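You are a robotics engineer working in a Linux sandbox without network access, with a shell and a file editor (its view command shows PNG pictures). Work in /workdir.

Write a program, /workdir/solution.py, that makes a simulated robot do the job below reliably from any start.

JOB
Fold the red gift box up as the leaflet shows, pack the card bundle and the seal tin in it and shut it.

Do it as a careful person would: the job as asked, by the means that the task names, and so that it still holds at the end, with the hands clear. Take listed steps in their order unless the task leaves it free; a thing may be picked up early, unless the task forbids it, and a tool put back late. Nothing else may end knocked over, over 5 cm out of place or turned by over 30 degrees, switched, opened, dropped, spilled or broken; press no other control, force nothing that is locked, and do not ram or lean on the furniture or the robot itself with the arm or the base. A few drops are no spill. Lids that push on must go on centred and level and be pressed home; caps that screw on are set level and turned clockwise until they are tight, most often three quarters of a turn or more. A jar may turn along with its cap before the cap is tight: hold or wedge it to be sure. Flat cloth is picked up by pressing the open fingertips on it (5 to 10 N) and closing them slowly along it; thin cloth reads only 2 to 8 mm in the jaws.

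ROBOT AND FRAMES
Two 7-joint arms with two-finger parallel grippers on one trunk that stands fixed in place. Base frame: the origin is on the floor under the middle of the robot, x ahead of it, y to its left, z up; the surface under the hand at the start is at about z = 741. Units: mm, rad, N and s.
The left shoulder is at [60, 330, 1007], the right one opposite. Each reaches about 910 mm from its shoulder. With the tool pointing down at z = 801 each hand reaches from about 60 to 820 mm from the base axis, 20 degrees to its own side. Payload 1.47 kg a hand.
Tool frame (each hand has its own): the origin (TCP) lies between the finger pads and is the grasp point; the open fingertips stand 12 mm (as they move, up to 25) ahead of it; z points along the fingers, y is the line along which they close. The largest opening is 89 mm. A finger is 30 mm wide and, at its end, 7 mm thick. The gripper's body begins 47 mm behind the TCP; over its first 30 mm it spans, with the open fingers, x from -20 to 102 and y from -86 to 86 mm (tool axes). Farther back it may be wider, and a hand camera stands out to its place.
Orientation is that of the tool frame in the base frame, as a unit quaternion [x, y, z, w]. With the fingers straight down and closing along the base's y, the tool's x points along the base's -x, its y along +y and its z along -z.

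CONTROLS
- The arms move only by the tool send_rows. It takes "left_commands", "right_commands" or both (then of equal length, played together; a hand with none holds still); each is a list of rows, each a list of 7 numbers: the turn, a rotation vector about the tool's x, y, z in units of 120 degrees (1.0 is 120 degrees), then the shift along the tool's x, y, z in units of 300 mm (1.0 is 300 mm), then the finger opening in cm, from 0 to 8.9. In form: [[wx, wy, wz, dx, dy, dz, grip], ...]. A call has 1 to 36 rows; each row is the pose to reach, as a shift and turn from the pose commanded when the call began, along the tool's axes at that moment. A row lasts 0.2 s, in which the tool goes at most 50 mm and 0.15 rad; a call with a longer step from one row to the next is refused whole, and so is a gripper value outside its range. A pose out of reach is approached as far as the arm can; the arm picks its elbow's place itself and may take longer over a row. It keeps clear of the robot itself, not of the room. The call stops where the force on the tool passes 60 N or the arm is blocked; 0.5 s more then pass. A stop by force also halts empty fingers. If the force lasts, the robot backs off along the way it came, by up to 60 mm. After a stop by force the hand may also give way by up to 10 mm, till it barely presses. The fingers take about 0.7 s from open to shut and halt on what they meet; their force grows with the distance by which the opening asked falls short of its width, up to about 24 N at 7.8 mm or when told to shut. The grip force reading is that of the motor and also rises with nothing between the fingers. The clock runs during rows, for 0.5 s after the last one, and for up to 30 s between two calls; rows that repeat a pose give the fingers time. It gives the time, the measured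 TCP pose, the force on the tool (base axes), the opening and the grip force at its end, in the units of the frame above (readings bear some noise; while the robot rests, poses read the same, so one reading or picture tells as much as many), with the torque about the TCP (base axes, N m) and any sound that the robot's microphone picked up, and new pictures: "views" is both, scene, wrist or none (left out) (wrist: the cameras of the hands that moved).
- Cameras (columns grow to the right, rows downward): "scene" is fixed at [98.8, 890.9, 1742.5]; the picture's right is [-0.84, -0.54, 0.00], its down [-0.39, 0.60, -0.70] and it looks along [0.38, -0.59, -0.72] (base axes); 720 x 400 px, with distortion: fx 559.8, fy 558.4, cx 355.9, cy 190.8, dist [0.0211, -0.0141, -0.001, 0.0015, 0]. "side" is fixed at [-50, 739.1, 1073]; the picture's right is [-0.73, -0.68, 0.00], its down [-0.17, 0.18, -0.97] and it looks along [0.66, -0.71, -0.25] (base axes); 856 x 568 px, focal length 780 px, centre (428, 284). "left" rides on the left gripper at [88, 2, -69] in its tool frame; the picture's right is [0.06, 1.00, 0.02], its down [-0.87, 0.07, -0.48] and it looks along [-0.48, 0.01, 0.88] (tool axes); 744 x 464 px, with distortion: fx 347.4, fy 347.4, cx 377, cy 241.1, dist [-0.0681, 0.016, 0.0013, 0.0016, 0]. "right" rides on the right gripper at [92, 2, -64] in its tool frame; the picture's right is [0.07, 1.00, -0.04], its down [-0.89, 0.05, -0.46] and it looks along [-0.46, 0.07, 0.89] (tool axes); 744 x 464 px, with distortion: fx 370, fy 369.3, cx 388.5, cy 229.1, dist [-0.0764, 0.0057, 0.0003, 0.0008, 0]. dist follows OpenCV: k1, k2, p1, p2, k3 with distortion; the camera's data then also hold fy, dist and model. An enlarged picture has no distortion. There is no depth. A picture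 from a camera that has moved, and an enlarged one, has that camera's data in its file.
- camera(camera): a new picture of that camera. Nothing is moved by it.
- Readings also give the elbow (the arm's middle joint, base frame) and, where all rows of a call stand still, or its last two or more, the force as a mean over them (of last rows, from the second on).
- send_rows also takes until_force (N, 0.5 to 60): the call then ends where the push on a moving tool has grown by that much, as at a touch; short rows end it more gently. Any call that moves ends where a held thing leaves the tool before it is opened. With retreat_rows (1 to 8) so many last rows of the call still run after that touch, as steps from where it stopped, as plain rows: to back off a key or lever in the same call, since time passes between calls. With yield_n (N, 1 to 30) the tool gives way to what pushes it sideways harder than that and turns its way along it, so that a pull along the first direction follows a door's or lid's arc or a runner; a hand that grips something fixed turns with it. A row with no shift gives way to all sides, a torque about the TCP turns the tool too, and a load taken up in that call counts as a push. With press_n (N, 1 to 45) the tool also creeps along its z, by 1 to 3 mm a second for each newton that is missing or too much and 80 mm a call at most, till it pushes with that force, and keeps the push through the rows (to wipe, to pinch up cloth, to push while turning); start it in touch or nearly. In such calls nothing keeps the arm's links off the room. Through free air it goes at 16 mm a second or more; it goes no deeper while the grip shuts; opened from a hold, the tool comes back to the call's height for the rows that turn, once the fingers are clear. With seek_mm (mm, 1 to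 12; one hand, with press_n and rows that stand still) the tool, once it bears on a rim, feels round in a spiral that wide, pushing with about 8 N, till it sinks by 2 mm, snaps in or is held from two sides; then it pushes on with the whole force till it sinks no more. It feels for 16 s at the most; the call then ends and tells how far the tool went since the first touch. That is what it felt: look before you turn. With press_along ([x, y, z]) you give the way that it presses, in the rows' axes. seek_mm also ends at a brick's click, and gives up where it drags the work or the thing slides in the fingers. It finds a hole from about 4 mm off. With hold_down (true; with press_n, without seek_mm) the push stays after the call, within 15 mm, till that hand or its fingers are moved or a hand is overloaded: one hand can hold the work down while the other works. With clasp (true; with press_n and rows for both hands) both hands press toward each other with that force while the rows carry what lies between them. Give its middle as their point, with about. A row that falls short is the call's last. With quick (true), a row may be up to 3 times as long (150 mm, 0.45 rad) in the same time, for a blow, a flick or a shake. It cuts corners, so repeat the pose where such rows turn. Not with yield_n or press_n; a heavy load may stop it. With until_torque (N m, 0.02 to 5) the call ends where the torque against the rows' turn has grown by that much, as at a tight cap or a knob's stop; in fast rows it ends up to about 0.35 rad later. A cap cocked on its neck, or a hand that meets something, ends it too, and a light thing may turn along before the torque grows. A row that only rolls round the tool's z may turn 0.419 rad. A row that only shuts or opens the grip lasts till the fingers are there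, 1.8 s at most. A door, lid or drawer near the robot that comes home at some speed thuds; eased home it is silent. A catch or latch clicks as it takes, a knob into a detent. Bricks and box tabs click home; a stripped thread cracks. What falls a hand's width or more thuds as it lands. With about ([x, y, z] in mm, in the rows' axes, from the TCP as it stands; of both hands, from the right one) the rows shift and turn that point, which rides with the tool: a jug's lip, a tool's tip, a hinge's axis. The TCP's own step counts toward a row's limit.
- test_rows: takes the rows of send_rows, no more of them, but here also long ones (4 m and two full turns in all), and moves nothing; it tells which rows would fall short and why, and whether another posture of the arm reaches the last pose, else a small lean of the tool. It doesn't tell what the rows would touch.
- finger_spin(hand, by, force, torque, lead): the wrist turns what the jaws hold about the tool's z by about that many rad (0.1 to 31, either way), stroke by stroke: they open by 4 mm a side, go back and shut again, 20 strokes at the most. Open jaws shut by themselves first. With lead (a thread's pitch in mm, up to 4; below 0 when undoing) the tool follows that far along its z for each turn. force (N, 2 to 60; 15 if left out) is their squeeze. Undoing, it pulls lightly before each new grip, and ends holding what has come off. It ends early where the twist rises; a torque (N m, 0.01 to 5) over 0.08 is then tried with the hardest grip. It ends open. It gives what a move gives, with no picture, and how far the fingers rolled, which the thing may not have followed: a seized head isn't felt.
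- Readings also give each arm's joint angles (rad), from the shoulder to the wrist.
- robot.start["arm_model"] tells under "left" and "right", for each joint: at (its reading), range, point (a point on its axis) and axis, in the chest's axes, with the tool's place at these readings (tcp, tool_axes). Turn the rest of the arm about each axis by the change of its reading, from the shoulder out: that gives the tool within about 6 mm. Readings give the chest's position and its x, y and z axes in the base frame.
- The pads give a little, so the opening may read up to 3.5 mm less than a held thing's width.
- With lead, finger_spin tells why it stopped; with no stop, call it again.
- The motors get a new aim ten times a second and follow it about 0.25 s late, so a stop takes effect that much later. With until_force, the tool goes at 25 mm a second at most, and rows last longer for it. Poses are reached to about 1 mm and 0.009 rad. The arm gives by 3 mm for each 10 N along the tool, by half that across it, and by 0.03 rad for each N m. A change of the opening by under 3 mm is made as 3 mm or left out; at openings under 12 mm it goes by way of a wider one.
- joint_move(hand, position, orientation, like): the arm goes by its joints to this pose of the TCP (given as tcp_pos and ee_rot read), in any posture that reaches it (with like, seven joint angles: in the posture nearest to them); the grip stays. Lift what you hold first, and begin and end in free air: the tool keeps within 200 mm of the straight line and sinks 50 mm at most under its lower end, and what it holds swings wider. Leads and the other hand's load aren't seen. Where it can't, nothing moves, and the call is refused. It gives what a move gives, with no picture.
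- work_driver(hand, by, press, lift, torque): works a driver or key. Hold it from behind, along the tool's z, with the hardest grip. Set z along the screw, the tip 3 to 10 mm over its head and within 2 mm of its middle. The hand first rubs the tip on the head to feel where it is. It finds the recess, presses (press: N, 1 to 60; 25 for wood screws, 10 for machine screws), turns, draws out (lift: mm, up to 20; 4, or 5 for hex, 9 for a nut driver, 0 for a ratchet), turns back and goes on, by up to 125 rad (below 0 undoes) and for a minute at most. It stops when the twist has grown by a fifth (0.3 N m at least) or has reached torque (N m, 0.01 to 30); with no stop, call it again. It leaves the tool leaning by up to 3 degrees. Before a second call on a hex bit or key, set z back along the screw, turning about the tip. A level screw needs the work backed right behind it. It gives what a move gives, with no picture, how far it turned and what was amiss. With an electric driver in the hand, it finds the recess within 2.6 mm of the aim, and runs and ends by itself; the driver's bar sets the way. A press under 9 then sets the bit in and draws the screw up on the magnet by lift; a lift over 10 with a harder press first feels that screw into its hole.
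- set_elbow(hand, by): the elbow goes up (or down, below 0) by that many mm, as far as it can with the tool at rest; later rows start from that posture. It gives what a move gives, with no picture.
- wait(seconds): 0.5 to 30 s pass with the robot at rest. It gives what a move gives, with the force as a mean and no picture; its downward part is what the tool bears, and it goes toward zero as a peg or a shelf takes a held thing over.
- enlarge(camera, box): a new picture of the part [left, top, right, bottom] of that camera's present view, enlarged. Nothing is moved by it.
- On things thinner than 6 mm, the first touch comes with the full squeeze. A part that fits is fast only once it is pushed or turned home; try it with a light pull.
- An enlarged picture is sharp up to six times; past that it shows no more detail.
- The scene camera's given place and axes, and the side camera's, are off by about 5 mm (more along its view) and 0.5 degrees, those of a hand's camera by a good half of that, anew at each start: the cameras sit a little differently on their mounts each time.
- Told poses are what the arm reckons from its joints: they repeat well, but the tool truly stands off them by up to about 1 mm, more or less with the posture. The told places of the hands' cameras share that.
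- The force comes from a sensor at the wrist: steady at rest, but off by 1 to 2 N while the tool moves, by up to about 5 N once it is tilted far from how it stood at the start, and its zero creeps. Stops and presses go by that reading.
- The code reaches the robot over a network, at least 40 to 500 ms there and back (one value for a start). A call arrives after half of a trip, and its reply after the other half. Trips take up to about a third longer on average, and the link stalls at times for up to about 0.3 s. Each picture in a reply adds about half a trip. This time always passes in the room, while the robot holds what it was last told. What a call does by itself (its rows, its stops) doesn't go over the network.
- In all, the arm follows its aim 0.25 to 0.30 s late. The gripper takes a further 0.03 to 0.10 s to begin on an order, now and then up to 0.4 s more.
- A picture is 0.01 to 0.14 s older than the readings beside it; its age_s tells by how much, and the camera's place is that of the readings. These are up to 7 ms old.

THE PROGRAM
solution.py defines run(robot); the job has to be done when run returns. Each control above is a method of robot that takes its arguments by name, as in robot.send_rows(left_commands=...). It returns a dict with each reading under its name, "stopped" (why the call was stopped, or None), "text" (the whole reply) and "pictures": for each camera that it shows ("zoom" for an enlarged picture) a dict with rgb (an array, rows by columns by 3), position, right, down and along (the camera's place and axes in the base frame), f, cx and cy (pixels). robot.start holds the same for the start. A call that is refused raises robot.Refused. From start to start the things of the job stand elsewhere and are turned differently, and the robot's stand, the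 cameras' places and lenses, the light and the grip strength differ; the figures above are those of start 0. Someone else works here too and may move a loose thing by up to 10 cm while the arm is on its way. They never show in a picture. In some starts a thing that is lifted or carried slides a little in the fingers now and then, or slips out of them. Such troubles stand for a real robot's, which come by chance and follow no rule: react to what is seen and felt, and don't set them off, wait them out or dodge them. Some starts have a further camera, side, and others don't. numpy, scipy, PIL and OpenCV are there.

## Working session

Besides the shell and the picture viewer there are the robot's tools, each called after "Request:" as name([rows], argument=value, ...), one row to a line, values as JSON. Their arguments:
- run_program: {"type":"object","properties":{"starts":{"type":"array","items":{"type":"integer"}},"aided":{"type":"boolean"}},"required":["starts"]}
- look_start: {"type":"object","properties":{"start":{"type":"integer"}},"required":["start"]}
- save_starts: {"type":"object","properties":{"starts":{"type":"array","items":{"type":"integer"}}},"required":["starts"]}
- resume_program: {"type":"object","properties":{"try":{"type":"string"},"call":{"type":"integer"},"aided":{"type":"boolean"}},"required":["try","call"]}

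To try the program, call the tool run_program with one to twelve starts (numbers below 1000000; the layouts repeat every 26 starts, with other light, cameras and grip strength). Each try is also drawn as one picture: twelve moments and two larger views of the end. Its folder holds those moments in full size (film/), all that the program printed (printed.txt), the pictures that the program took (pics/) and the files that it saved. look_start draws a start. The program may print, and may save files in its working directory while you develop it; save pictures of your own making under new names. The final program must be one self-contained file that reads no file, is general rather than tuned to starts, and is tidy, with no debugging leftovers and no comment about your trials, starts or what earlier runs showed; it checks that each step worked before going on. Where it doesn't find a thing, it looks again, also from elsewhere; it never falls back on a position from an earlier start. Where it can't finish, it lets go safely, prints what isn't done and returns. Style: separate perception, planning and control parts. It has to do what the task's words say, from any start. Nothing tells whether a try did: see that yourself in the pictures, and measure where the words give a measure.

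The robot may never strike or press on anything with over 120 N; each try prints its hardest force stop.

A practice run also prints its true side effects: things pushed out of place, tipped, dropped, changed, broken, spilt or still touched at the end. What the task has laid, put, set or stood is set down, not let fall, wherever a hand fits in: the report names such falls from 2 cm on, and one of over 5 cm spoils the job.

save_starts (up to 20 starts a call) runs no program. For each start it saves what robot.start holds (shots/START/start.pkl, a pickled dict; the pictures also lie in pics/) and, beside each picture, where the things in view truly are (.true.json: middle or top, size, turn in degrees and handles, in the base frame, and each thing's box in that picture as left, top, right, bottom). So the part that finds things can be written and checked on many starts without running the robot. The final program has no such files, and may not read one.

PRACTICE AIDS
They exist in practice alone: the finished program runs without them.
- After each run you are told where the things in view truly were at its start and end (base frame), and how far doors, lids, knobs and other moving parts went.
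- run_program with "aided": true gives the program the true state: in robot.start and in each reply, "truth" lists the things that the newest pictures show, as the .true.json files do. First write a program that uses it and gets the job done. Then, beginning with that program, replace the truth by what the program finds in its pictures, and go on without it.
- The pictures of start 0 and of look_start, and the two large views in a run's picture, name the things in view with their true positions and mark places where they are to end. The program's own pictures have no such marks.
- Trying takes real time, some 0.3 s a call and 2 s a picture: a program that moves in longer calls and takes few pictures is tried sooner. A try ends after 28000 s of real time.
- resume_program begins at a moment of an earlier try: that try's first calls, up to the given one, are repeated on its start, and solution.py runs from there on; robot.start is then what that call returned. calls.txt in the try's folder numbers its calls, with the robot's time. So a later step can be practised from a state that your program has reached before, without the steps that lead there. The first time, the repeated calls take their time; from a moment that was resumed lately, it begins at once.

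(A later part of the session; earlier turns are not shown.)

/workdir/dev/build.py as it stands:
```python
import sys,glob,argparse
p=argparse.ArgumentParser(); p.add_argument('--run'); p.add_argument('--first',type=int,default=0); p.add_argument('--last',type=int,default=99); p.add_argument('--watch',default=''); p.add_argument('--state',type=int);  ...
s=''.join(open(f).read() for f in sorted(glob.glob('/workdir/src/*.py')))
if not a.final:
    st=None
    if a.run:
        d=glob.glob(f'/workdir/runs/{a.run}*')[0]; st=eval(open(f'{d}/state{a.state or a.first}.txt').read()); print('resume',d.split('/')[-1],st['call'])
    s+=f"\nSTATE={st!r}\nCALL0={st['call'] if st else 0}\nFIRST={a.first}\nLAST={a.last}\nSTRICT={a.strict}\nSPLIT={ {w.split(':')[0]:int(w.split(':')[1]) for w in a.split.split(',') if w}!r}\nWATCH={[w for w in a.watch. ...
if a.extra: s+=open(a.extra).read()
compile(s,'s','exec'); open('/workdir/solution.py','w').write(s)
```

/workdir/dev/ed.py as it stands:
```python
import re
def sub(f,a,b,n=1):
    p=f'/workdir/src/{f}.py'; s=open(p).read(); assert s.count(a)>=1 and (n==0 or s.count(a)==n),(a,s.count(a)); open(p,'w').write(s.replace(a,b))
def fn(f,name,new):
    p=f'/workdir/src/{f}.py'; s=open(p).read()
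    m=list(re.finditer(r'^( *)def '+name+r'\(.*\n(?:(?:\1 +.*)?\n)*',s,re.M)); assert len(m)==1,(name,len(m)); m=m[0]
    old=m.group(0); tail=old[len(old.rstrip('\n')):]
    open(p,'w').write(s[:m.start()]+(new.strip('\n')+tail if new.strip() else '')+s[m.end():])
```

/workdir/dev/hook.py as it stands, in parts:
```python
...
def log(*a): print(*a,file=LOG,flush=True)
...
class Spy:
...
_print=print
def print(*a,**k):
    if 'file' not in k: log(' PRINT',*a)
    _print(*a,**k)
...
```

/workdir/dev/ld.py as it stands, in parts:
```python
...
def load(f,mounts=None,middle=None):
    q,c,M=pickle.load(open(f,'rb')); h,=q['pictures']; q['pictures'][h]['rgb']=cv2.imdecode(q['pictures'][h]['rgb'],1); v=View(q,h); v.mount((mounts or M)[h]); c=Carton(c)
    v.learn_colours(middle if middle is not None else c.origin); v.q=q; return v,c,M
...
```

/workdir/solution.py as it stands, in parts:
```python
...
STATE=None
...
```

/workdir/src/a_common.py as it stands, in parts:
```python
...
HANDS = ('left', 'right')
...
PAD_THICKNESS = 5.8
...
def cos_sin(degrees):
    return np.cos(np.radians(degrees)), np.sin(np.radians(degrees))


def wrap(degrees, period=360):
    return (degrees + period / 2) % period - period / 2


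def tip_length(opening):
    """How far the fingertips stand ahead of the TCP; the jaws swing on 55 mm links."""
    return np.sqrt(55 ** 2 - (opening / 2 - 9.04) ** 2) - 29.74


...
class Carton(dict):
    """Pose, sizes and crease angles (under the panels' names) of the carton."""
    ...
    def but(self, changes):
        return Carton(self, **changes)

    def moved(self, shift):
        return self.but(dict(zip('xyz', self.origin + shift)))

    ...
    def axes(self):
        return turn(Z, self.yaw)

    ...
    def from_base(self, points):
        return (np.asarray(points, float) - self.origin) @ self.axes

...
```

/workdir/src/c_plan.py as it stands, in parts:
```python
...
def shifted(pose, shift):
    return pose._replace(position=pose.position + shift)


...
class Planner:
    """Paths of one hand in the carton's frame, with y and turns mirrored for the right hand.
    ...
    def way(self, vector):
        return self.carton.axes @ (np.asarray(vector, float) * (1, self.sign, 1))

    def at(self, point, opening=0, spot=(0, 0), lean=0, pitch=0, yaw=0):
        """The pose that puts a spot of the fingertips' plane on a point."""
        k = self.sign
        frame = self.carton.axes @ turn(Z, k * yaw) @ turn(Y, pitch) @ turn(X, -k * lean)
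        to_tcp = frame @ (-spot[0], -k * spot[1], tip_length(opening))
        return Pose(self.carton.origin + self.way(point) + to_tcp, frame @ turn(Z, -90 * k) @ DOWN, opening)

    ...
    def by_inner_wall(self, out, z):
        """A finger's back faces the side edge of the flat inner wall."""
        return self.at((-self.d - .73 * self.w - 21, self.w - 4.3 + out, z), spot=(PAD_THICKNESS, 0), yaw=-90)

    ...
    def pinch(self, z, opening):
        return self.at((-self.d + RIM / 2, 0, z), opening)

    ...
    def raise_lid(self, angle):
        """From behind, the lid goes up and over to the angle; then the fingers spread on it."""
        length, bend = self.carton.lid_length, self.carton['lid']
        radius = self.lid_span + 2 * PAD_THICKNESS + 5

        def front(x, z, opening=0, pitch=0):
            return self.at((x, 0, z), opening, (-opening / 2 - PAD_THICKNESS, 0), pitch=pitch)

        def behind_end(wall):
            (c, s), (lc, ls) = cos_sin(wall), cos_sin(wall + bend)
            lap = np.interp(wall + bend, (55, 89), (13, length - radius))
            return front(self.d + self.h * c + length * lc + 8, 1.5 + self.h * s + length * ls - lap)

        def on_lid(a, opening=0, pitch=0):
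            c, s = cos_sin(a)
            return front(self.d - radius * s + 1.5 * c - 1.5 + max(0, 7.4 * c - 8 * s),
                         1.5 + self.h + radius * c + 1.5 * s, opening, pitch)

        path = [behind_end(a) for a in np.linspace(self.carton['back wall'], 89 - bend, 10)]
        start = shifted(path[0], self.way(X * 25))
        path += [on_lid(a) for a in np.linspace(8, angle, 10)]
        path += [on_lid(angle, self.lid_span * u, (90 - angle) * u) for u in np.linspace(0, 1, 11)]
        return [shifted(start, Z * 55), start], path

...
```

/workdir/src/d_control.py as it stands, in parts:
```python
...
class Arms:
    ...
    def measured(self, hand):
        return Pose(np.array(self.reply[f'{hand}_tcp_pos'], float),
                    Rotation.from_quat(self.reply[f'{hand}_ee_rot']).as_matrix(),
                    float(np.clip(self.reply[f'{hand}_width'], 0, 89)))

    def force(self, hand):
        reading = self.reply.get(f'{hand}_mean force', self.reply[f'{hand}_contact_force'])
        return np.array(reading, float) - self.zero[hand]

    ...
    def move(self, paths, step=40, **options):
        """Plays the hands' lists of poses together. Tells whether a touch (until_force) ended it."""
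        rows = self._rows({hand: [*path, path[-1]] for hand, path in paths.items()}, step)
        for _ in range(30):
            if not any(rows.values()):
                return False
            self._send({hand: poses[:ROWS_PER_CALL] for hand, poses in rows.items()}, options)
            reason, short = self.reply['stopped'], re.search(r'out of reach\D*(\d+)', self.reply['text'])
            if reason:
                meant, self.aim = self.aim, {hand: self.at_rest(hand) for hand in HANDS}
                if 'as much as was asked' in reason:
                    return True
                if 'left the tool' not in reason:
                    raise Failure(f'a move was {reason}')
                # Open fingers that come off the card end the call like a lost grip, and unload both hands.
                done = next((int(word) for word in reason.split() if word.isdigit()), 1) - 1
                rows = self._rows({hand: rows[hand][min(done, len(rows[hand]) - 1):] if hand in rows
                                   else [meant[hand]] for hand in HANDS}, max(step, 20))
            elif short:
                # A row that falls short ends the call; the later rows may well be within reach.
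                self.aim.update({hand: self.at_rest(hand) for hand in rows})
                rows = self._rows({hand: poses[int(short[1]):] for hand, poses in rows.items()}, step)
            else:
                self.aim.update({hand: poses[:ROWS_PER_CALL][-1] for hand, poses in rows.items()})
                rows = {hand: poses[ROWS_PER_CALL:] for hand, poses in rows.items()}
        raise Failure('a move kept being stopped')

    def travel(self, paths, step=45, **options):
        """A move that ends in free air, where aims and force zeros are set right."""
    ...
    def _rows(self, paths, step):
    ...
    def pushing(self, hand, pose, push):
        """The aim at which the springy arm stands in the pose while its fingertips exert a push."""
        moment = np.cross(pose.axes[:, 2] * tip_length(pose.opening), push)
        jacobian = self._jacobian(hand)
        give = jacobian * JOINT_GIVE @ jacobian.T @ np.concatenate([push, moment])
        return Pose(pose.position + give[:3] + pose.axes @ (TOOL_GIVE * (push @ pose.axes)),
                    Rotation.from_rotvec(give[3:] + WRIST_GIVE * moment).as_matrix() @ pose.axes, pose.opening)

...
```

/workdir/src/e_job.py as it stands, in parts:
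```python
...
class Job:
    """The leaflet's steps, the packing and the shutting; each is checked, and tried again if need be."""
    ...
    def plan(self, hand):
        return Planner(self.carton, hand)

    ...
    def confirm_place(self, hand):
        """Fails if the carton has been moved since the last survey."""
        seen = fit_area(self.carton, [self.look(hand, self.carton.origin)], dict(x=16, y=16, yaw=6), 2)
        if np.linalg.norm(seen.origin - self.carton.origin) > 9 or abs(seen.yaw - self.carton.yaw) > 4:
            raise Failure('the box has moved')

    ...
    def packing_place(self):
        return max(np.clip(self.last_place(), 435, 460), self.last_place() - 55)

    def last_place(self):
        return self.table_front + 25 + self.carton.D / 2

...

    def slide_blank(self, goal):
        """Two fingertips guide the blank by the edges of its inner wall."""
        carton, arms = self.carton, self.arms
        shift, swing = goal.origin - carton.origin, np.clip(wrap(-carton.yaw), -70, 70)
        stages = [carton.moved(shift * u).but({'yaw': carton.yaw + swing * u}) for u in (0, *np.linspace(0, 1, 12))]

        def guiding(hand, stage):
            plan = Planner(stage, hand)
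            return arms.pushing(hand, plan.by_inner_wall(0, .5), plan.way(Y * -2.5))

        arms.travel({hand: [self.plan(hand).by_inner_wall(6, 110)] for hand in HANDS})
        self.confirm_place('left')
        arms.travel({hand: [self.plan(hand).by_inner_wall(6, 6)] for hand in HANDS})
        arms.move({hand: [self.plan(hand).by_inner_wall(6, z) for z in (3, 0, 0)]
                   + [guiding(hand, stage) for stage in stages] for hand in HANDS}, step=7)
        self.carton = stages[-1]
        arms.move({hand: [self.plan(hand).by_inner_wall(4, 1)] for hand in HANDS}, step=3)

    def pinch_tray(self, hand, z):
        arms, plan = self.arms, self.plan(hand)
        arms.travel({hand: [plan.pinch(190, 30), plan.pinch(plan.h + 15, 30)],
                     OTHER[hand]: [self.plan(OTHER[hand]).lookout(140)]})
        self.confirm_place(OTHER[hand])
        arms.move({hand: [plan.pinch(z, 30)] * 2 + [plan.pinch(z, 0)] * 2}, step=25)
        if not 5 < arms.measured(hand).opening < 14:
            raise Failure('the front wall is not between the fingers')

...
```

```bash
cd /workdir; cat > dev/k.sh <<'E'
#!/bin/bash
# k.sh RUN: only the unusual events
for d in /workdir/runs/$1*; do echo "### $(basename $d) $(grep dims $d/log.txt | cut -c8-32) minshare $(grep -o 'share [0-9.]*' $d/log.txt | cut -c7- | sort | head -1) prises $(grep -c '> .*prise+14' $d/log.txt) rim $(grep -c 'lock_front+14' $d/log.txt)"; grep -E '^==|^  ! |PRINT|RETRY|EXC|END|bring' $d/log.txt | grep -v 'as much as was asked\|heard: click' | sed 's/hand out of reach, approached as far as the arm can//' | awk '/^==/{s=$2;next}/^ bring/{printf "[%s%s] ",s,$0;next}{print s": "substr($0,1,130)}'; done
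E
chmod +x dev/k.sh; dev/k.sh 054
```

```text
### 054_start13 [169.5 136.1  51.5 734.3] minshare 0.80 prises 6 rim 1
[1 bring 413 -7] 1:  PRINT The left side: the box has moved
[11 bring 381 -7] 11:   ! 163 left : row 4 (row 4: the arm would meet the other arm; short by 11.0 mm and 0.0 rad)
11:   > 167 bring_to+5 l[-65.   -0.2  25.3] F[ 0.1 -0.1  0.1] w10
17:   ! 271 left : row 7 (row 7: the arm is stretched; short by 9.0 mm and 0.0 rad)
17: END True shutting the lid t 612.9 real 760
### 054_start14 [178.9 128.1  51.2 744.5] minshare 0.81 prises 6 rim 1
[1 bring 547 0] [11 bring 390 0] 11:   > 163 bring_to+5 l[-59.6  -0.5  24.6] F[-0.1 -0.1  0.2] w10
17: END True shutting the lid t 656.0 real 784
### 054_start15 [162.6 135.5  45.7 749.2] minshare 0.84 prises 6 rim 1
[1 bring 564 0] [1 bring 564 0] [1 bring 564 0] [11 bring 403 0] 11:   > 176 bring_to+5 l[-64.8  -0.   25. ] F[0.1 0.  0.5] w10
17:   ! 277 left : row 6 (row 6: the arm is stretched; short by 4.0 mm and 0.0 rad)
17:   ! 278 left : row 1 (row 1: the arm is stretched; short by 15.0 mm and 0.0 rad)
17:   ! 279 left : row 1 (row 1: the arm is stretched; short by 15.0 mm and 0.0 rad)
17:   ! 280 left : row 1 (row 1: the arm is stretched; short by 15.0 mm and 0.0 rad)
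17:   ! 281 left : row 1 (row 1: the arm is stretched; short by 15.0 mm and 0.0 rad)
17:   ! 282 left : row 1 (row 1: the arm is stretched; short by 29.0 mm and 0.0 rad)
17:   ! 283 left : row 1 (row 1: the arm is stretched; short by 19.0 mm and 0.0 rad)
17:   ! 284 left : row 1 (row 1: the arm is stretched; short by 19.0 mm and 0.0 rad)
17:   ! 285 left : row 1 (row 1: the arm is stretched; short by 17.0 mm and 0.0 rad)
17:   ! 286 left : row 1 (row 1: the arm is stretched; short by 17.0 mm and 0.0 rad)
17:   ! 287 left : row 1 (row 1: the arm is stretched; short by 16.0 mm and 0.0 rad)
17:   ! 288 left : row 1 (row 1: the arm is stretched; short by 15.0 mm and 0.0 rad)
17:   ! 289 left : row 1 (row 1: the arm is stretched; short by 15.0 mm and 0.0 rad)
17:   ! 290 left : row 1 (row 1: the arm is stretched; short by 13.0 mm and 0.0 rad)
17:   ! 291 left : row 1 (row 1: the arm is stretched; short by 27.0 mm and 0.017 rad)
17:   ! 292 left : row 1 (row 1: the arm is stretched; short by 21.0 mm and 0.0 rad)
17:   ! 293 left : row 1 (row 1: the arm is stretched; short by 17.0 mm and 0.0 rad)
17:   ! 294 left : row 1 (row 1: the arm is stretched; short by 16.0 mm and 0.0 rad)
17:   ! 295 left : row 1 (row 1: the arm is stretched; short by 13.0 mm and 0.0 rad)
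17:   ! 296 left : row 1 (row 1: the arm is stretched; short by 13.0 mm and 0.0 rad)
17:   ! 297 left : row 1 (row 1: the arm is stretched; short by 25.0 mm and 0.017 rad)
17:   ! 298 left : row 1 (row 1: the arm is stretched; short by 24.0 mm and 0.017 rad)
17: END True shutting the lid t 656.0 real 790
### 054_start36 [151.6 130.1  47.8 730.9] minshare 0.82 prises 6 rim 2
[1 bring 499 0] [11 bring 394 0] 11:   > 163 bring_to+5 l[-61.5   0.5  25.3] F[-0.1  0.1  0.7] w10
16:  PRINT Packing the seal tin: the seal tin is not between the fingers
16:  RETRY packing the seal tin
17: END True shutting the lid t 711.2 real 831
```

```bash
cd /workdir && grep -E 'slide_blank\+(13|16)|^ S (2|3|4)[0-9] ' runs/054_start15/log.txt | cut -c1-140 | tr -s ' '; echo; grep -E 'slide_blank\+(13|16)|^ S (2|3)[0-9] ' runs/050_start2/log.txt | cut -c1-140 | tr -s ' '; echo; awk '/^== 16/,/^== 17/' runs/054_start36/log.txt | grep -E ' i |pick\+1[57]' | cut -c1-140 | tr -s ' '
```

```text
 S 21 share 1.00 box[569.9 33.5 9.8]
 > 25 slide_blank+13 l[-143.6 72.9 2.8] F[-1.3 1.7 4.8] w0 r[-171.1 -86.6 0.5] F[ 0.3 -0.2 0.1] w0
 > 26 slide_blank+16 l[-147.2 84.8 2.9] F[-0.2 -1.1 3.6] w0 r[-147.9 -86.4 0.6] F[-0. -0.3 0. ] w0
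 S 29 share 1.00 box[569.1 20.6 4.9]
 > 33 slide_blank+13 l[-146.3 73. 2.7] F[-0.3 1.9 4.3] w0 r[-161.7 -88.6 1.1] F[0.4 0.1 0.4] w0
 > 34 slide_blank+16 l[-147.5 85.2 2.9] F[-0.8 -0.3 4.1] w0 r[-148.4 -86.5 1.1] F[0.3 0.4 0.1] w0
 S 37 share 1.00 box[569.8 20. 4.3]
 > 41 slide_blank+13 l[-148.5 74.4 0.4] F[-0.3 4.4 -0.7] w0 r[-160.5 -92. 0.5] F[-0.1 -4.2 1. ] w0
 > 42 slide_blank+16 l[-148.2 86.5 1.3] F[-0.2 0. -0.3] w0 r[-148.1 -86.5 1.5] F[-0.1 -0.2 0.3] w0
 S 45 share 1.00 box[564.2 -0. -0.3]

 S 21 share 0.99 box[489.5 -80.3 45.5] err[ 0.5 -0.3 0.5]
 > 26 slide_blank+13 l[ 10. 218.1 3.2] F[-0.6 -2.5 5.4] w0 r[-104.9 104.4 1.6] F[ 0. -0.6 0.2] w0
 > 27 slide_blank+16 l[-143.9 84.5 3.2] F[ 0.5 -2.6 5.5] w0 r[-143.9 -86.8 1.7] F[0.2 0. 0.1] w0
 S 30 share 1.00 box[485.3 14.6 3.5] err[-0.7 -0.4 0.5]
 > 34 slide_blank+13 l[-139.1 78.3 0.7] F[-1.2 5.4 3.3] w0 r[-148.5 -88. 0.6] F[ 0.6 -2.9 1.4] w0
 > 35 slide_blank+16 l[-143.7 86.6 0.8] F[ 0. -0.3 -0.3] w0 r[-144.4 -87. 0.7] F[ 0. 0.1 -0.1] w0
 S 38 share 1.00 box[485.9 0.1 0.3] err[-0.1 -0.9 0.3]

 i seal tin (array([ 540.2, -245. , 747.9]), 0, 48.5, 1.12) None
 i seal tin (array([ 541.2, -244.5, 747.9]), 0, 49.5, 1.16) None
 > 253 pick+15 r[ 109.5 -242. 10.3] F[0. 0. 0.4] w77
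 > 254 pick+17 r[ 109.5 -242. 2.7] F[-0.1 0. 0.2] w35
 i seal tin (array([ 639.2, -273. , 747.9]), 8, 52.0, 0.74) None
 i seal tin (array([ 636.7, -271.5, 747.9]), 0, 49.0, 1.08) None
 > 267 pick+15 r[ 204.9 -268.5 11.8] F[ 0.1 0. -0.3] w80
 > 268 pick+17 r[ 204.9 -268.3 5.1] F[ 0.1 -0. -0.3] w50
 i seal tin (array([441.4, -37.5, 750.9]), 2, 54.0, 1.02) None
```

```bash
cd /workdir && cat > dev/x2.py <<'E'

def run(robot):
    global SPY
    SPY=s=Spy(robot); J=s.job=Job(s); J.carton=Carton(STATE['carton']); A=J.arms
    def show(t):
        _print(t,*[f"{h[0]}{J.carton.from_base(A.measured(h).position+A.measured(h).axes[:,2]*tip_length(0))} F{A.force(h)}" for h in HANDS])
    A.travel({h:[J.plan(h).by_inner_wall(6,110)] for h in HANDS})
    A.travel({'left':[J.plan('left').by_inner_wall(6,6)]}); show('above')
    p=J.plan('left'); _print(A.pushing('left',p.by_inner_wall(0,.5),p.way(Y*-2.5)).position-p.by_inner_wall(0,.5).position)
    A.move({'left':[p.by_inner_wall(6,z) for z in (3,0,0)]},step=7); show('down')
    for o in (2,0,-2,-4,-8):
        A.move({'left':[p.by_inner_wall(o,.5)]},step=7); show(o)
    A.move({'left':[p.by_inner_wall(6,z) for z in (3,3,0,-1)]},step=7); show('down')
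    A.move({'left':[p.by_inner_wall(6,-2)]},step=7); show('down')
E
python dev/build.py --run 054_start15 --first 1 --extra dev/x2.py
```

```text
resume 054_start15 21
```

Request:
resume_program(try="054_start15", call=21)

```text
start 15: the program ran to its end; ended at 42 s after 10 calls; force stops 0; side effects: none; picture: runs/055_start15/film.png
truly, at the start (base frame, mm): red gift box middle [570.0, 33.0, 751.0], turned -80.0 degrees; card bundle middle [569.0, 225.0, 757.0], turned -53.0 degrees; red gift box inside top [572.0, 34.0, 752.0], turned -80.0 degrees; seal tin middle [624.0, -302.0, 757.0], turned -64.0 degrees; red gift box left side middle [552.0, 137.0, 751.0], turned to 0.0 degrees (shut 90.0, open 0.0); red gift box right front ear middle [496.0, -86.0, 751.0], turned to -0.0 degrees (shut 90.0, open 0.0); red gift box left front ear middle [459.0, 120.0, 751.0], turned to -0.0 degrees (shut 90.0, open 0.0); red gift box left back ear middle [641.0, 152.0, 751.0], turned to 0.0 degrees (shut 90.0, open 0.0); red gift box inner wall middle [429.0, 9.0, 751.0], turned to 0.0 degrees (shut 90.0, open 0.0); red gift box wall top middle [455.0, 13.0, 751.0], turned to -0.0 degrees (shut 90.0, open 0.0); red gift box right side middle [588.0, -70.0, 751.0], turned to 0.0 degrees (shut 90.0, open 0.0); red gift box front wall middle [480.0, 18.0, 751.0], turned to -0.0 degrees (shut 90.0, open 0.0); red gift box back wall middle [659.0, 49.0, 751.0], turned to -0.0 degrees (shut 90.0, open 0.0); red gift box left lid wing middle [730.0, 157.0, 751.0], turned to 0.0 degrees (shut 90.0, open 0.0); red gift box right back ear middle [677.0, -54.0, 751.0], turned to 0.0 degrees (shut 90.0, open 0.0); red gift box lid middle [744.0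, 64.0, 751.0], turned to 0.0 degrees (shut 90.0, open 0.0)
truly, at the end (base frame, mm): red gift box middle [573.0, 28.0, 751.0], turned -78.0 degrees; card bundle middle [569.0, 225.0, 757.0], turned -53.0 degrees; red gift box inside top [575.0, 28.0, 752.0], turned -78.0 degrees; seal tin middle [624.0, -302.0, 757.0], turned -64.0 degrees; red gift box left front ear middle [460.0, 112.0, 751.0], turned to 0.0 degrees (shut 90.0, open 0.0); red gift box inner wall middle [433.0, -1.0, 751.0], turned to 0.0 degrees (shut 90.0, open 0.0); red gift box wall top middle [458.0, 4.0, 751.0], turned to -0.0 degrees (shut 90.0, open 0.0); red gift box front wall middle [484.0, 10.0, 751.0], turned to -0.0 degrees (shut 90.0, open 0.0); red gift box left side middle [552.0, 131.0, 751.0], turned to 0.0 degrees (shut 90.0, open 0.0); red gift box right front ear middle [502.0, -93.0, 751.0], turned to 0.0 degrees (shut 90.0, open 0.0); red gift box right side middle [594.0, -74.0, 751.0], turned to 0.0 degrees (shut 90.0, open 0.0); red gift box left back ear middle [640.0, 149.0, 751.0], turned to 0.0 degrees (shut 90.0, open 0.0); red gift box back wall middle [662.0, 46.0, 751.0], turned to -0.0 degrees (shut 90.0, open 0.0); red gift box right back ear middle [682.0, -56.0, 751.0], turned to 0.0 degrees (shut 90.0, open 0.0); red gift box left lid wing middle [729.0, 156.0, 751.0], turned to 0.0 degrees (shut 90.0, open 0.0); red gift box lid middle [746.0, 64.0, 751.0], turned to 0.0 degrees (shut 90.0, open 0.0)
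truly, parts that move: red gift box left side turns from 90 (shut) to 0 (open) degrees: 0 at the start, 0 to 0 on the way, 0 at the end; red gift box right front ear turns from 90 (shut) to 0 (open) degrees: -0 at the start, -0 to -0 on the way, 0 at the end; red gift box left front ear turns from 90 (shut) to 0 (open) degrees: -0 at the start, -0 to -0 on the way, 0 at the end; red gift box left back ear turns from 90 (shut) to 0 (open) degrees: 0 at the start, 0 to 0 on the way, 0 at the end; red gift box inner wall turns from 90 (shut) to 0 (open) degrees: 0 at the start, 0 to 0 on the way, 0 at the end; red gift box wall top turns from 90 (shut) to 0 (open) degrees: -0 at the start, -0 to -0 on the way, -0 at the end; red gift box right side turns from 90 (shut) to 0 (open) degrees: 0 at the start, 0 to 0 on the way, 0 at the end; red gift box front wall turns from 90 (shut) to 0 (open) degrees: -0 at the start, -0 to -0 on the way, -0 at the end
above l[-147.8   89.     5.2] F[0. 0. 0.] r[-148.7  -87.4  110.6] F[-0.2  0.   0. ]
[ 0.3 -1.4  0.5]
down l[-147.4   88.6    0.5] F[-0.1  0.  -0.2] r[-148.7  -87.4  110.5] F[-0.1  0.   0. ]
2 l[-148.1   84.4    0.7] F[ 0.1 -0.2 -0.3] r[-148.7  -87.3  110.5] F[-0.1  0.   0. ]
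0 l[-148.1   82.2    0.8] F[-0.2  0.3  0.5] r[-148.7  -87.3  110.5] F[-0.1  0.   0. ]
-2 l[-147.3   80.8    0.8] F[-0.2  0.  -0.1] r[-148.7  -87.3  110.5] F[0. 0. 0.]
-4 l[-147.1   78.4    0.8] F[-0.3  0.2  0. ] r[-148.7  -87.3  110.5] F[0.  0.1 0. ]
-8 l[-147.7   74.5    0.7] F[ 0.   0.  -0.2] r[-148.7  -87.4  110.5] F[0.  0.1 0. ]
down l[-147.4   88.3    0.2] F[ 0.1 -0.8  1.9] r[-148.7  -87.3  110.5] F[0. 0. 0.]
down l[-147.4   88.3    0.2] F[-0.9  0.3  5.3] r[-148.7  -87.4  110.6] F[0. 0. 0.]
```

```bash
cd /workdir && python - <<'E'
import sys; sys.path.insert(0,'dev')
from ed import *
fn('e_job','slide_blank','''
    def slide_blank(self, goal):
        """Two fingertips, just off the table, guide the blank by the edges of its inner wall."""
        carton, arms = self.carton, self.arms
        shift, swing = goal.origin - carton.origin, np.clip(wrap(-carton.yaw), -70, 70)
        stages = [carton.moved(shift * u).but({'yaw': carton.yaw + swing * u}) for u in (0, *np.linspace(0, 1, 12))]

        def guiding(hand):
            floor = np.clip(arms.measured(hand).position[2] - self.plan(hand).by_inner_wall(0, 0).position[2], -1, 1)
            plans = [Planner(stage, hand) for stage in stages]
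            return [arms.pushing(hand, plan.by_inner_wall(0, floor - .5), plan.way(Y * -2)) for plan in plans]

        arms.travel({hand: [self.plan(hand).by_inner_wall(6, 110)] for hand in HANDS})
        self.confirm_place('left')
        arms.travel({hand: [self.plan(hand).by_inner_wall(6, 6)] for hand in HANDS})
        arms.move({hand: [self.plan(hand).by_inner_wall(6, -1)] for hand in HANDS}, step=3)
        arms.move({hand: guiding(hand) for hand in HANDS}, step=5)
        self.carton = stages[-1]
        arms.move({hand: [self.plan(hand).by_inner_wall(4, 1)] for hand in HANDS}, step=3)
''')
sub('e_job',"{hand: [plan.pinch(190, 30), plan.pinch(plan.h + 15, 30)],","{hand: [arms.aim[hand], plan.pinch(190, 30), plan.pinch(plan.h + 15, 30)],")
sub('e_job',"np.clip(self.last_place(), 435, 460)","np.clip(self.last_place(), 435, 445)")
sub('c_plan',"""        def front(x, z, opening=0, pitch=0):
            return self.at((x, 0, z), opening, (-opening / 2 - PAD_THICKNESS, 0), pitch=pitch)

        def behind_end(wall):
            (c, s), (lc, ls) = cos_sin(wall), cos_sin(wall + bend)
            lap = np.interp(wall + bend, (55, 89), (13, length - radius))
            return front(self.d + self.h * c + length * lc + 8, 1.5 + self.h * s + length * ls - lap)
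""","""        def front(x, z, opening=0, pitch=0, lean=0):
            return self.at((x, 0, z), opening, (-opening / 2 - PAD_THICKNESS, 0), lean, pitch)

        def behind_end(wall):
            (c, s), (lc, ls) = cos_sin(wall), cos_sin(wall + bend)
            lap = np.interp(wall + bend, (55, 89), (13, length - radius))
            return self.d + self.h * c + length * lc + 8, 1.5 + self.h * s + length * ls - lap
""")
sub('c_plan',"""        path = [behind_end(a) for a in np.linspace(self.carton['back wall'], 89 - bend, 10)]
        start = shifted(path[0], self.way(X * 25))
""","""        end_x, end_z = behind_end(self.carton['back wall'])
        approach = [front(end_x + 25, end_z + rise, lean=lean) for rise, lean in ((55, 18), (0, 10))]
        path = [front(*behind_end(a)) for a in np.linspace(self.carton['back wall'], 89 - bend, 10)]
""")
sub('c_plan',"return [shifted(start, Z * 55), start], path","return approach, path")
sub('d_control',"""                rows = self._rows({hand: poses[int(short[1]):] for hand, poses in rows.items()}, step)""",
"""                rows = self._rows({hand: poses[max(int(short[1]), 2):] for hand, poses in rows.items()}, 45)""")
E
cat src/b_vision.py
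```

```text
# ---------------------------------------------------------------------------- perception

def sample(image, pixels, border=0):
    """Bilinear values at pixel places; the first pixel's middle is (0.5, 0.5)."""
    grid = (np.atleast_3d(pixels) if pixels.ndim == 3 else pixels[:, None]).astype(np.float32) - .5
    values = cv2.remap(image, grid, None, cv2.INTER_LINEAR, borderValue=border)
    return values if pixels.ndim == 3 else values[:, 0]


def fill(image, pixels, value):
    cv2.fillPoly(image, [np.int32(np.clip(pixels - .5, -4000, 4000) * 16)], value, shift=4)


class View:
    """A hand camera's picture, with the places that the hands hide and each pixel's redness."""

    def __init__(self, reply, hand):
        self.hand, self.data = hand, reply['pictures'][hand]
        self.told_axes = np.array([self.data[k] for k in ('right', 'down', 'along')], float).T
        self.mount(np.zeros(6))
        self.rgb = cv2.GaussianBlur(np.asarray(self.data['rgb'], np.float32), (0, 0), .7)
        self.redness = np.log((self.rgb[..., 0] + 6) / (self.rgb[..., 1] + 6))
        self.clear = np.ones(self.redness.shape, np.float32)
        for owner in HANDS:
            self._hide_hand(reply, owner)
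        self.table = self.contrast = self.red = None

    def mount(self, error):
        """Corrects the told place by a shift and a turn, both in the camera's axes."""
        self.position = np.asarray(self.data['position'], float) + self.told_axes @ error[:3]
        self.axes = self.told_axes @ turn(error[3:], 1)

    def project(self, points):
        local = (points - self.position) @ self.axes
        depth = np.maximum(local[..., 2], 1)
        x, y = local[..., 0] / depth, local[..., 1] / depth
        k1, k2, p1, p2, k3 = self.data.get('dist', np.zeros(5))
        r = np.minimum(x * x + y * y, 3)
        gain = 1 + r * (k1 + r * (k2 + r * k3)) + np.clip(2 * (p1 * y + p2 * x), -.1, .1)
        return np.stack([self.data['cx'] + self.data['f'] * (x * gain + p2 * r),
                         self.data['cy'] + self.data.get('fy', self.data['f']) * (y * gain + p1 * r)], -1)

    def _hide_hand(self, reply, hand):
        blocks = hand_blocks(reply[f'{hand}_width'])
        axes = Rotation.from_quat(reply[f'{hand}_ee_rot']).as_matrix()
        for block in blocks[:-1] if hand == self.hand else blocks:
            points = np.array(list(product(*np.linspace(*block, 5).T))) @ axes.T + reply[f'{hand}_tcp_pos']
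            points = points[(points - self.position) @ self.axes[:, 2] > 10]
            if len(points) > 2:
                fill(self.clear, cv2.convexHull(np.float32(self.project(points)))[:, 0], 0)

    def from_above(self, middle, reach, pitch):
        """The points of a level square grid, their pixel places, and which of them show."""
        steps = np.arange(-reach, reach + .1, pitch)
        points = middle + steps[None, :, None] * X + steps[:, None, None] * Y
        pixels = self.project(points)
        return points, pixels, sample(self.clear, pixels) > .99

    def learn_colours(self, middle):
        """Splits the pixels into card (+1) and table (-1) by the redness near a point."""
        _, pixels, shown = self.from_above(middle, 260, 4)
        values = sample(self.redness, pixels)[shown] if shown.sum() > 500 else self.redness.ravel()
        table = np.percentile(values, 35)
        limit = table + .2
        for _ in range(5):
            card = np.median(np.append(values[values > limit], limit))
            limit = table + np.clip(.45 * (card - table), .14, .4)
        self.table, self.contrast = table, limit - table
        self.red = np.clip((self.redness - limit) / (.5 * self.contrast), -1, 1) * self.clear

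    def faces(self, carton):
        """For each panel, the corners of the face that is turned to the camera."""
        return [corners + normal * np.sign((self.position - corners[0]) @ normal) * CARD / 2
                for corners, normal in carton.panels().values()]

    def outlines(self, carton):
        faces = self.faces(carton)
        return np.split(self.project(np.vstack(faces)), np.cumsum([len(f) for f in faces])[:-1])

    def silhouette(self, carton):
        mask = np.zeros(self.red.shape, np.uint8)
        for outline in self.outlines(carton):
            fill(mask, outline, 1)
        return mask

    def match_edges(self, carton, reach):
        """Pairs points of the model's silhouette with the picture's nearest edges of red."""
        ends, shares, normals, first = [], [], [], 0
        outlines = self.outlines(carton)
        for outline in outlines:
            sense = np.sign(cv2.contourArea(np.float32(outline), True))
            for i, edge in enumerate(np.roll(outline, -1, 0) - outline):
                length = np.hypot(*edge)
                for along in np.arange(4, min(length, 900) - 3, 5):
                    ends.append((first + i, first + (i + 1) % len(outline)))
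                    shares.append((1 - along / length, along / length))
                    normals.append(sense * np.array([edge[1], -edge[0]]) / length)
            first += len(outline)
        ends, shares, normals = np.array(ends), np.array(shares), np.array(normals)
        places = (np.vstack(outlines)[ends] * shares[..., None]).sum(1)

        def across(image, offsets):
            return sample(image, places[:, None] + normals[:, None] * np.asarray(offsets)[..., None])

        drawn = across(self.silhouette(carton), [-3, 3, 6, 8])
        usable = (drawn[:, 0] > 0) & (drawn[:, 1:].max(1) == 0)
        usable &= across(self.clear, [-reach - 3, 0, reach + 3]).min(1) > .99
        offsets = np.arange(-reach, reach + .1, .5)
        step = across(self.red, offsets - 2.5) - across(self.red, offsets + 2.5)
        slope = across(self.redness, offsets - 1) - across(self.redness, offsets + 1)
        best = np.argmax(step + .3 * slope / self.contrast - .3 * abs(offsets) / reach, 1)
        found = usable & (step[np.arange(len(best)), best] > .7)
        excess = across(self.rgb, offsets[best, None] + np.linspace(-3, 3, 13))
        excess = excess[..., 0] - excess[..., 1] * (excess[:, -1:, 0] + 1) / (excess[:, -1:, 1] + 1)
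        cover = np.clip(excess / np.maximum(excess[:, :1], 1), 0, 1)
        shift = offsets[best] + (cover[:, 1:] + cover[:, :-1]).sum(1) / 4 - 3
        targets = (places * normals).sum(1) + shift
        return Edges(ends[found], shares[found], normals[found], targets[found], usable.sum())

    def misfit(self, corners, normals, edges):
        """Signed pixel distances of the model's silhouette points from their matched edges."""
        facing = np.sign(((self.position - corners) * normals).sum(1))[:, None]
        points = ((corners + normals * facing * CARD / 2)[edges.ends] * edges.shares[..., None]).sum(1)
        return (self.project(points) * edges.normals).sum(1) - edges.targets


Edges = namedtuple('Edges', 'ends shares normals targets expected')


def overlap(carton, views):
    """Red pixels less other pixels within the model's silhouettes."""
    total = 0.0
    for view in views:
        mask = view.silhouette(carton)
        total += cv2.mean(view.red, mask)[0] * cv2.countNonZero(mask)
    return total


def climb(score, start, steps, halvings):
    """Pattern search for the values that give the highest score."""
    best, top = np.array(start, float), score(np.array(start, float))
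    for level in range(halvings + 1):
        moves = np.vstack([np.diag(steps), -np.diag(steps)]) / 2 ** level
        for _ in range(12):
            before = top
            for move in moves:
                value = score(best + move)
                if value > top:
                    best, top = best + move, value
            if top == before:
                break
    return best, top


def fit_area(carton, views, steps, halvings=3):
    """Rough fit of the values named in steps, by the overlap of silhouettes."""
    def changed(values):
        return carton.but(dict(zip(steps, values)))

    return changed(climb(lambda values: overlap(changed(values), views),
                         [carton[k] for k in steps], list(steps.values()), halvings)[0])


def fit_edges(carton, views, spreads, mounts=None, reaches=(10, 5, 3)):
    """Fine fit of the values named in spreads and, if given, of the cameras' mounts (in place).

    Returns the carton and the share of its visible outline that lies on edges in the pictures.
    """
    names = list(spreads)
    prior = np.array([carton[k] for k in names] + [0] * (12 if mounts else 0), float)
    spread = np.array(list(spreads.values()) + [3, 3, 3, .3, .3, .3] * (2 if mounts else 0), float)
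    values = np.concatenate([prior[:len(names)], *(mounts.values() if mounts else [])])

    def adopt(values):
        if mounts:
            mounts.update(zip(mounts, values[len(names):].reshape(2, 6).copy()))
            for view in views:
                view.mount(mounts[view.hand])
        return carton.but(dict(zip(names, values)))

    def misfits(values):
        panels = adopt(values).panels().values()
        corners = np.vstack([c for c, _ in panels])
        normals = np.repeat([n for _, n in panels], [len(c) for c, _ in panels], 0)
        return np.concatenate([v.misfit(corners, normals, e) for v, e in zip(views, matches)])

    def residuals(values):
        errors = misfits(values)
        return np.append(.5 * errors / np.sqrt(1 + (3 * errors / reach) ** 2), (values - prior) / spread)

    for reach in reaches:
        current = adopt(values)
        matches = [view.match_edges(current, reach) for view in views]
        values = least_squares(residuals, values, x_scale=spread, max_nfev=8).x
    share = (abs(misfits(values)) < 2).sum() / max(30, sum(e.expected for e in matches))
    return adopt(values), share


def find_blank(views):
    """Finds the flat blank among the large red patches on the table, or gives None."""
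    middle = np.array([520, 0, ROUGH_TABLE_HEIGHT])
    votes = 0
    for view in views:
        view.learn_colours(middle)
        points, pixels, _ = view.from_above(middle, 420, 3)
        votes = votes + sample(view.red, pixels)
    red = cv2.morphologyEx(np.uint8(votes > 0), cv2.MORPH_OPEN, np.ones((7, 7), np.uint8))
    count, labels, stats, _ = cv2.connectedComponentsWithStats(red)
    if count < 2 or stats[1:, cv2.CC_STAT_AREA].max() * 9 < 30000:
        return None
    patch = points[labels == 1 + np.argmax(stats[1:, cv2.CC_STAT_AREA])]
    guesses = [Carton.blank(*(patch.mean(0) - turn(Z, yaw) @ X * 45), yaw)
               for yaw in range(-180, 180, 15)]
    steps = dict(x=16, y=16, yaw=8, W=12, D=8, H=4)
    spreads = dict(x=30, y=30, z=8, yaw=10, W=15, D=10, H=5)
    fits = [fit_edges(fit_area(guess, views, steps, 2), views, spreads)
            for guess in sorted(guesses, key=lambda g: -overlap(g, views))[:4]]
    carton, share = max(fits, key=lambda fit: fit[1])
    return carton if share > .3 else None


def fit_creases(carton, views, expected):
    """Tries all angles of the creases named; where the pictures don't tell, the expected ones win."""
    def score(angles):
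        return overlap(carton.but(angles), views) - 5 * sum(abs(angles[k] - expected[k]) for k in expected)

    choices = product(*[range(0, 101, 5 * len(expected)) for _ in expected])
    return carton.but(max((dict(zip(expected, angles)) for angles in choices), key=score))


def track(carton, views, expected):
    """Finds the carton again, or gives None. Creases that are not named may have changed a little."""
    creases = [name for name in carton.pattern() if name in expected or carton[name]]
    spreads = dict(x=20, y=20, yaw=8, **{name: 8 for name in creases if name not in ('wall top', 'inner wall')})
    best, best_share = None, .45
    carton = fit_creases(carton, views, expected)
    for shift, yaw in ((12, 0), (64, 0), (64, 35), (64, -35)):
        guess = fit_area(carton.but({'yaw': carton.yaw + yaw}), views,
                         dict(x=shift, y=shift, yaw=shift / 4), 2 if shift < 20 else 4)
        guess, share = fit_edges(fit_creases(guess, views, expected), views, spreads)
        if share > best_share:
            best, best_share = guess, share
        if share > .7:
            break
    return best


Item = namedtuple('Item', 'name top yaw width score')
ITEM_HEIGHT = 17.0
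BUNDLE_ASPECT = 1.8


def item_pattern(name):
    """For unit width: points and normals of the top's edges, and points with weights for their red."""
    if name == 'seal tin':
        ring = np.stack(cos_sin(np.arange(0, 360, 10)), 1)
        return ring * .445, ring, ring[::3] * .3, np.full(12, .025)
    half = BUNDLE_ASPECT / 2
    edges = [(x, y, 0, 1) for x in np.linspace(-.8, .8, 11) for y in (-.5, .5)]
    edges += [(x, y, 1, 0) for x in (-half, -.27, .27, half) for y in np.linspace(-.4, .4, 5)]
    spots = np.array(list(product((-.78, -.42, -.15, -.05, .05, .15, .42, .78), (-.33, 0, .33))))
    return *np.hsplit(np.array(edges), 2), spots, np.where(abs(spots[:, 0]) < .27, .04, -.04)


def find_item(name, view, middle, reach, least=.72):
    """The best match of the tin's round top or the bundle's banded top near a point, or None."""
    points, pixels, shown = view.from_above(middle, reach + 56, 1)
    picture = np.log(sample(view.rgb, pixels) + 25)
    red = np.clip((sample(view.redness, pixels) - view.table) / .3, 0, 1) * shown
    shown = cv2.erode(np.uint8(shown), np.ones((9, 9), np.uint8))
    edge_points, edge_normals, red_points, red_weights = item_pattern(name)

    def edge_field(blur, level):
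        smooth = cv2.GaussianBlur(picture, (0, 0), blur)
        gy, gx = np.gradient(smooth, axis=(0, 1))
        field = np.stack([gx * gx - gy * gy, 2 * gx * gy, gx * gx + gy * gy], 3).mean(2)
        return field * (shown / (field[..., 2] + level ** 2))[..., None]

    def scores(field, places, yaw, width):
        axes = turn(Z, yaw)[:2, :2].T
        nx, ny = (edge_normals @ axes).T
        spots = [places[:, None] + .5 + width * p @ axes for p in (edge_points, red_points)]
        outline = (sample(field, spots[0])[..., :2] * np.stack([nx * nx - ny * ny, 2 * nx * ny], 1)).sum(2)
        return outline.mean(1) - .4 * outline.std(1) + (sample(red, spots[1]) * red_weights).sum(1)

    places = np.array(list(product(range(56, len(shown) - 56, 3), repeat=2)))
    places = places[shown[places[:, 1], places[:, 0]] > 0]
    coarse, fine = edge_field(2, .025), edge_field(.9, .08)
    busy = cv2.blur(coarse[..., 2], (61, 61))
    places = places[busy[places[:, 1], places[:, 0]] > .2][:30000]
    if not len(places):
        return None
    trials = []
    for yaw, width in product([0] if name == 'seal tin' else range(0, 180, 9), (46, 50, 54)):
        values = scores(coarse, places, yaw, width)
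        trials.append((values.max(), *places[values.argmax()], yaw, width))
    score, *start = max(trials)
    (x, y, yaw, width), _ = climb(lambda v: scores(fine, v[None, :2], *v[2:])[0], start, (2, 2, 3, 2), 2)
    return Item(name, points[0, 0] + (x, y, 0), yaw, width, score) if score > least else None
```

```bash
cd /workdir && ls shots | tr '\n' ' '; ls shots/1 shots/1/pics | tr '\n' ' '; python - <<'E'
import json,glob,cv2,numpy as np
out=[]
for f in sorted(glob.glob('shots/*/pics/*side*.true.json')):
    T=json.load(open(f)); T=T if isinstance(T,list) else T.get('things',T)
    for t in T:
        if t['name']=='leaflet':
            b=[v for k,v in t.items() if 'box' in k][0]; im=cv2.imread(f.replace('.true.json','.png')); l,tp,r,bt=[max(0,int(v)) for v in b]
            c=cv2.resize(im[tp:bt,l:r],(400,380),interpolation=cv2.INTER_CUBIC); cv2.putText(c,f.split('/')[1],(5,370),0,.7,(0,255,255),2); out.append(c)
print(len(out)); out=out[:6]
while len(out)%3: out.append(out[0]*0)
cv2.imwrite('/tmp/m.png',np.vstack([np.hstack(out[k:k+3]) for k in range(0,len(out),3)]))
E
```

```text
0 1 10 11 12 2 26 27 28 29 3 30 31 32 33 34 35 36 37 38 4 5 54 55 59 6 61 62 63 64 7 8 9 shots/1: pics start.pkl  shots/1/pics: 000_left.json 000_left.png 000_left.true.json 000_right.json 000_right.png 000_right.true.json 000_scene.json 000_scene.png 000_scene.true.json 000_side.json 000_side.png 000_side.true.json 0Traceback (most recent call last):
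  File "<stdin>", line 11, in <module>
    return _nx.concatenate(arrs, 0, dtype=dtype, casting=casting)
           ~~~~~~~~~~~~~~~^^^^^^^^^^^^^^^^^^^^^^^^^^^^^^^^^^^^^^^
ValueError: need at least one array to concatenate
```

View /tmp/m.png

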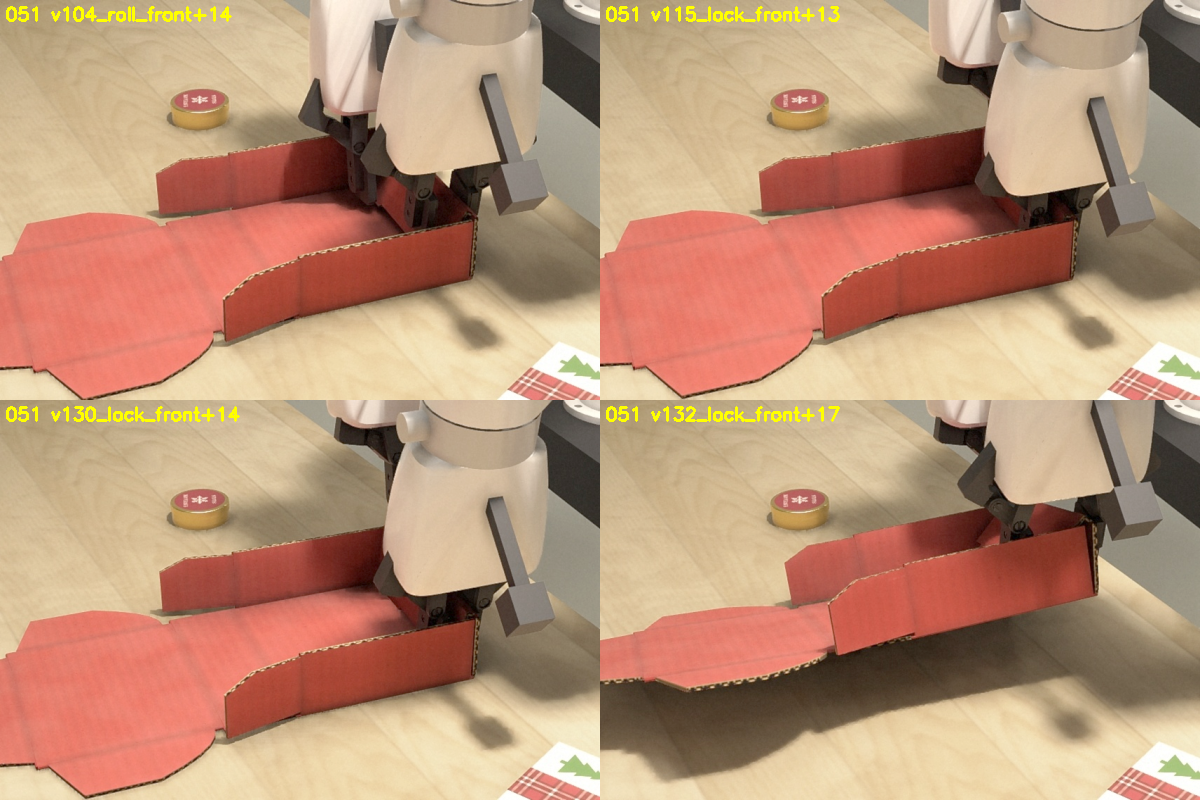

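```bash
cd /workdir && python - <<'E'
import pickle,os,cv2,numpy as np
L={0:(947,109,874),11:(844,-32,866),2:(955,70,865),3:(1031,155,866),8:(853,44,865),10:(893,147,864)}
out=[]
for k,p in L.items():
    for s in (k,k+26,k+52):
        if not os.path.exists(f'shots/{s}'): continue
        P=pickle.load(open(f'shots/{s}/start.pkl','rb'))['pictures']
        if 'side' not in P: continue
        c=P['side']; d=np.array(p)-c['position']; z=d@c['along']; u=c['cx']+c['f']*(d@c['right'])/z; v=c['cy']+c['f']*(d@c['down'])/z; g=400/(c['f']*330/z)
        im=cv2.warpAffine(np.ascontiguousarray(c['rgb'][:,:,::-1]),np.array([[g,0,200-g*u],[0,g,180-g*v]]),(400,360),flags=cv2.INTER_CUBIC); cv2.putText(im,str(s),(5,350),0,.7,(0,255,255),2); out.append(im); break
while len(out)%3: out.append(out[0]*0)
cv2.imwrite('/tmp/leaf.png',np.vstack([np.hstack(out[k:k+3]) for k in range(0,len(out),3)]))
E
```

```text
(no output)
```

View /tmp/leaf.png

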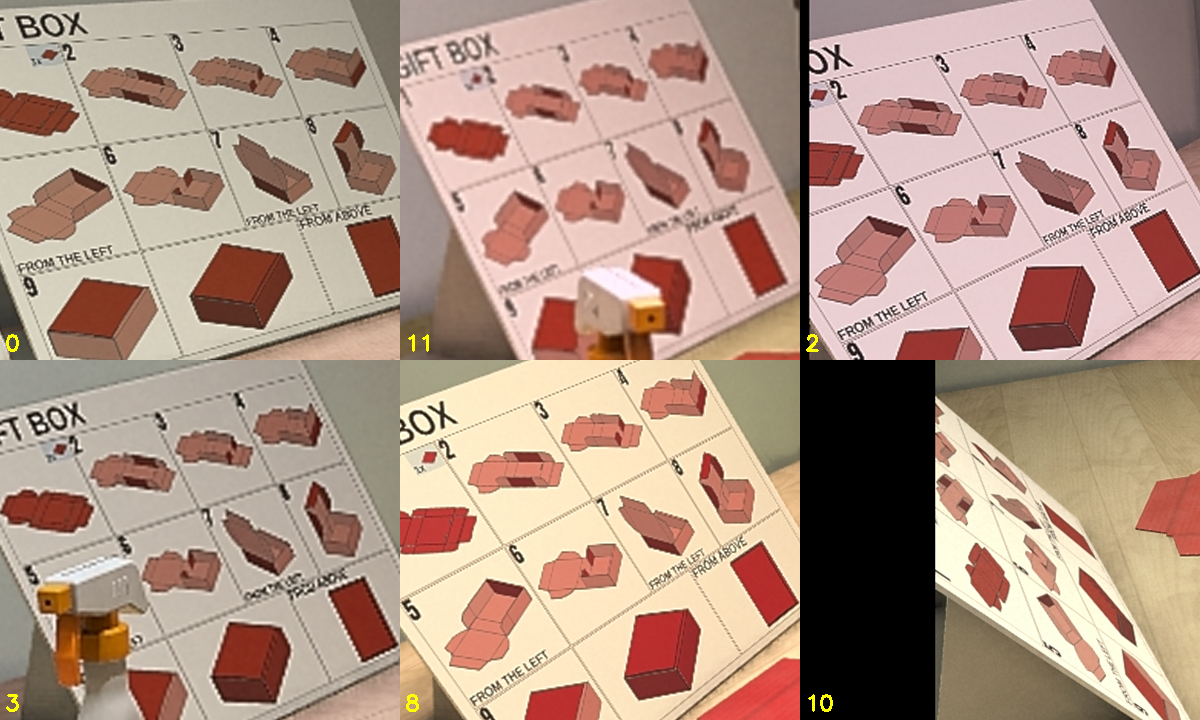

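```bash
cd /workdir && python - <<'E'
import sys; sys.path.insert(0,'dev')
from ed import *
sub('c_plan',"""        end_x, end_z = behind_end(self.carton['back wall'])
""","""        walls = np.linspace(min(self.carton['back wall'], 89 - bend), 89 - bend, 10)
        end_x, end_z = behind_end(walls[0])
""")
sub('c_plan',"for a in np.linspace(self.carton['back wall'], 89 - bend, 10)]","for a in walls]")
E
sed -i "s/|END|bring'/|END|^ bring'/" dev/k.sh; python dev/build.py --strict 0
```

```text
(no output)
```

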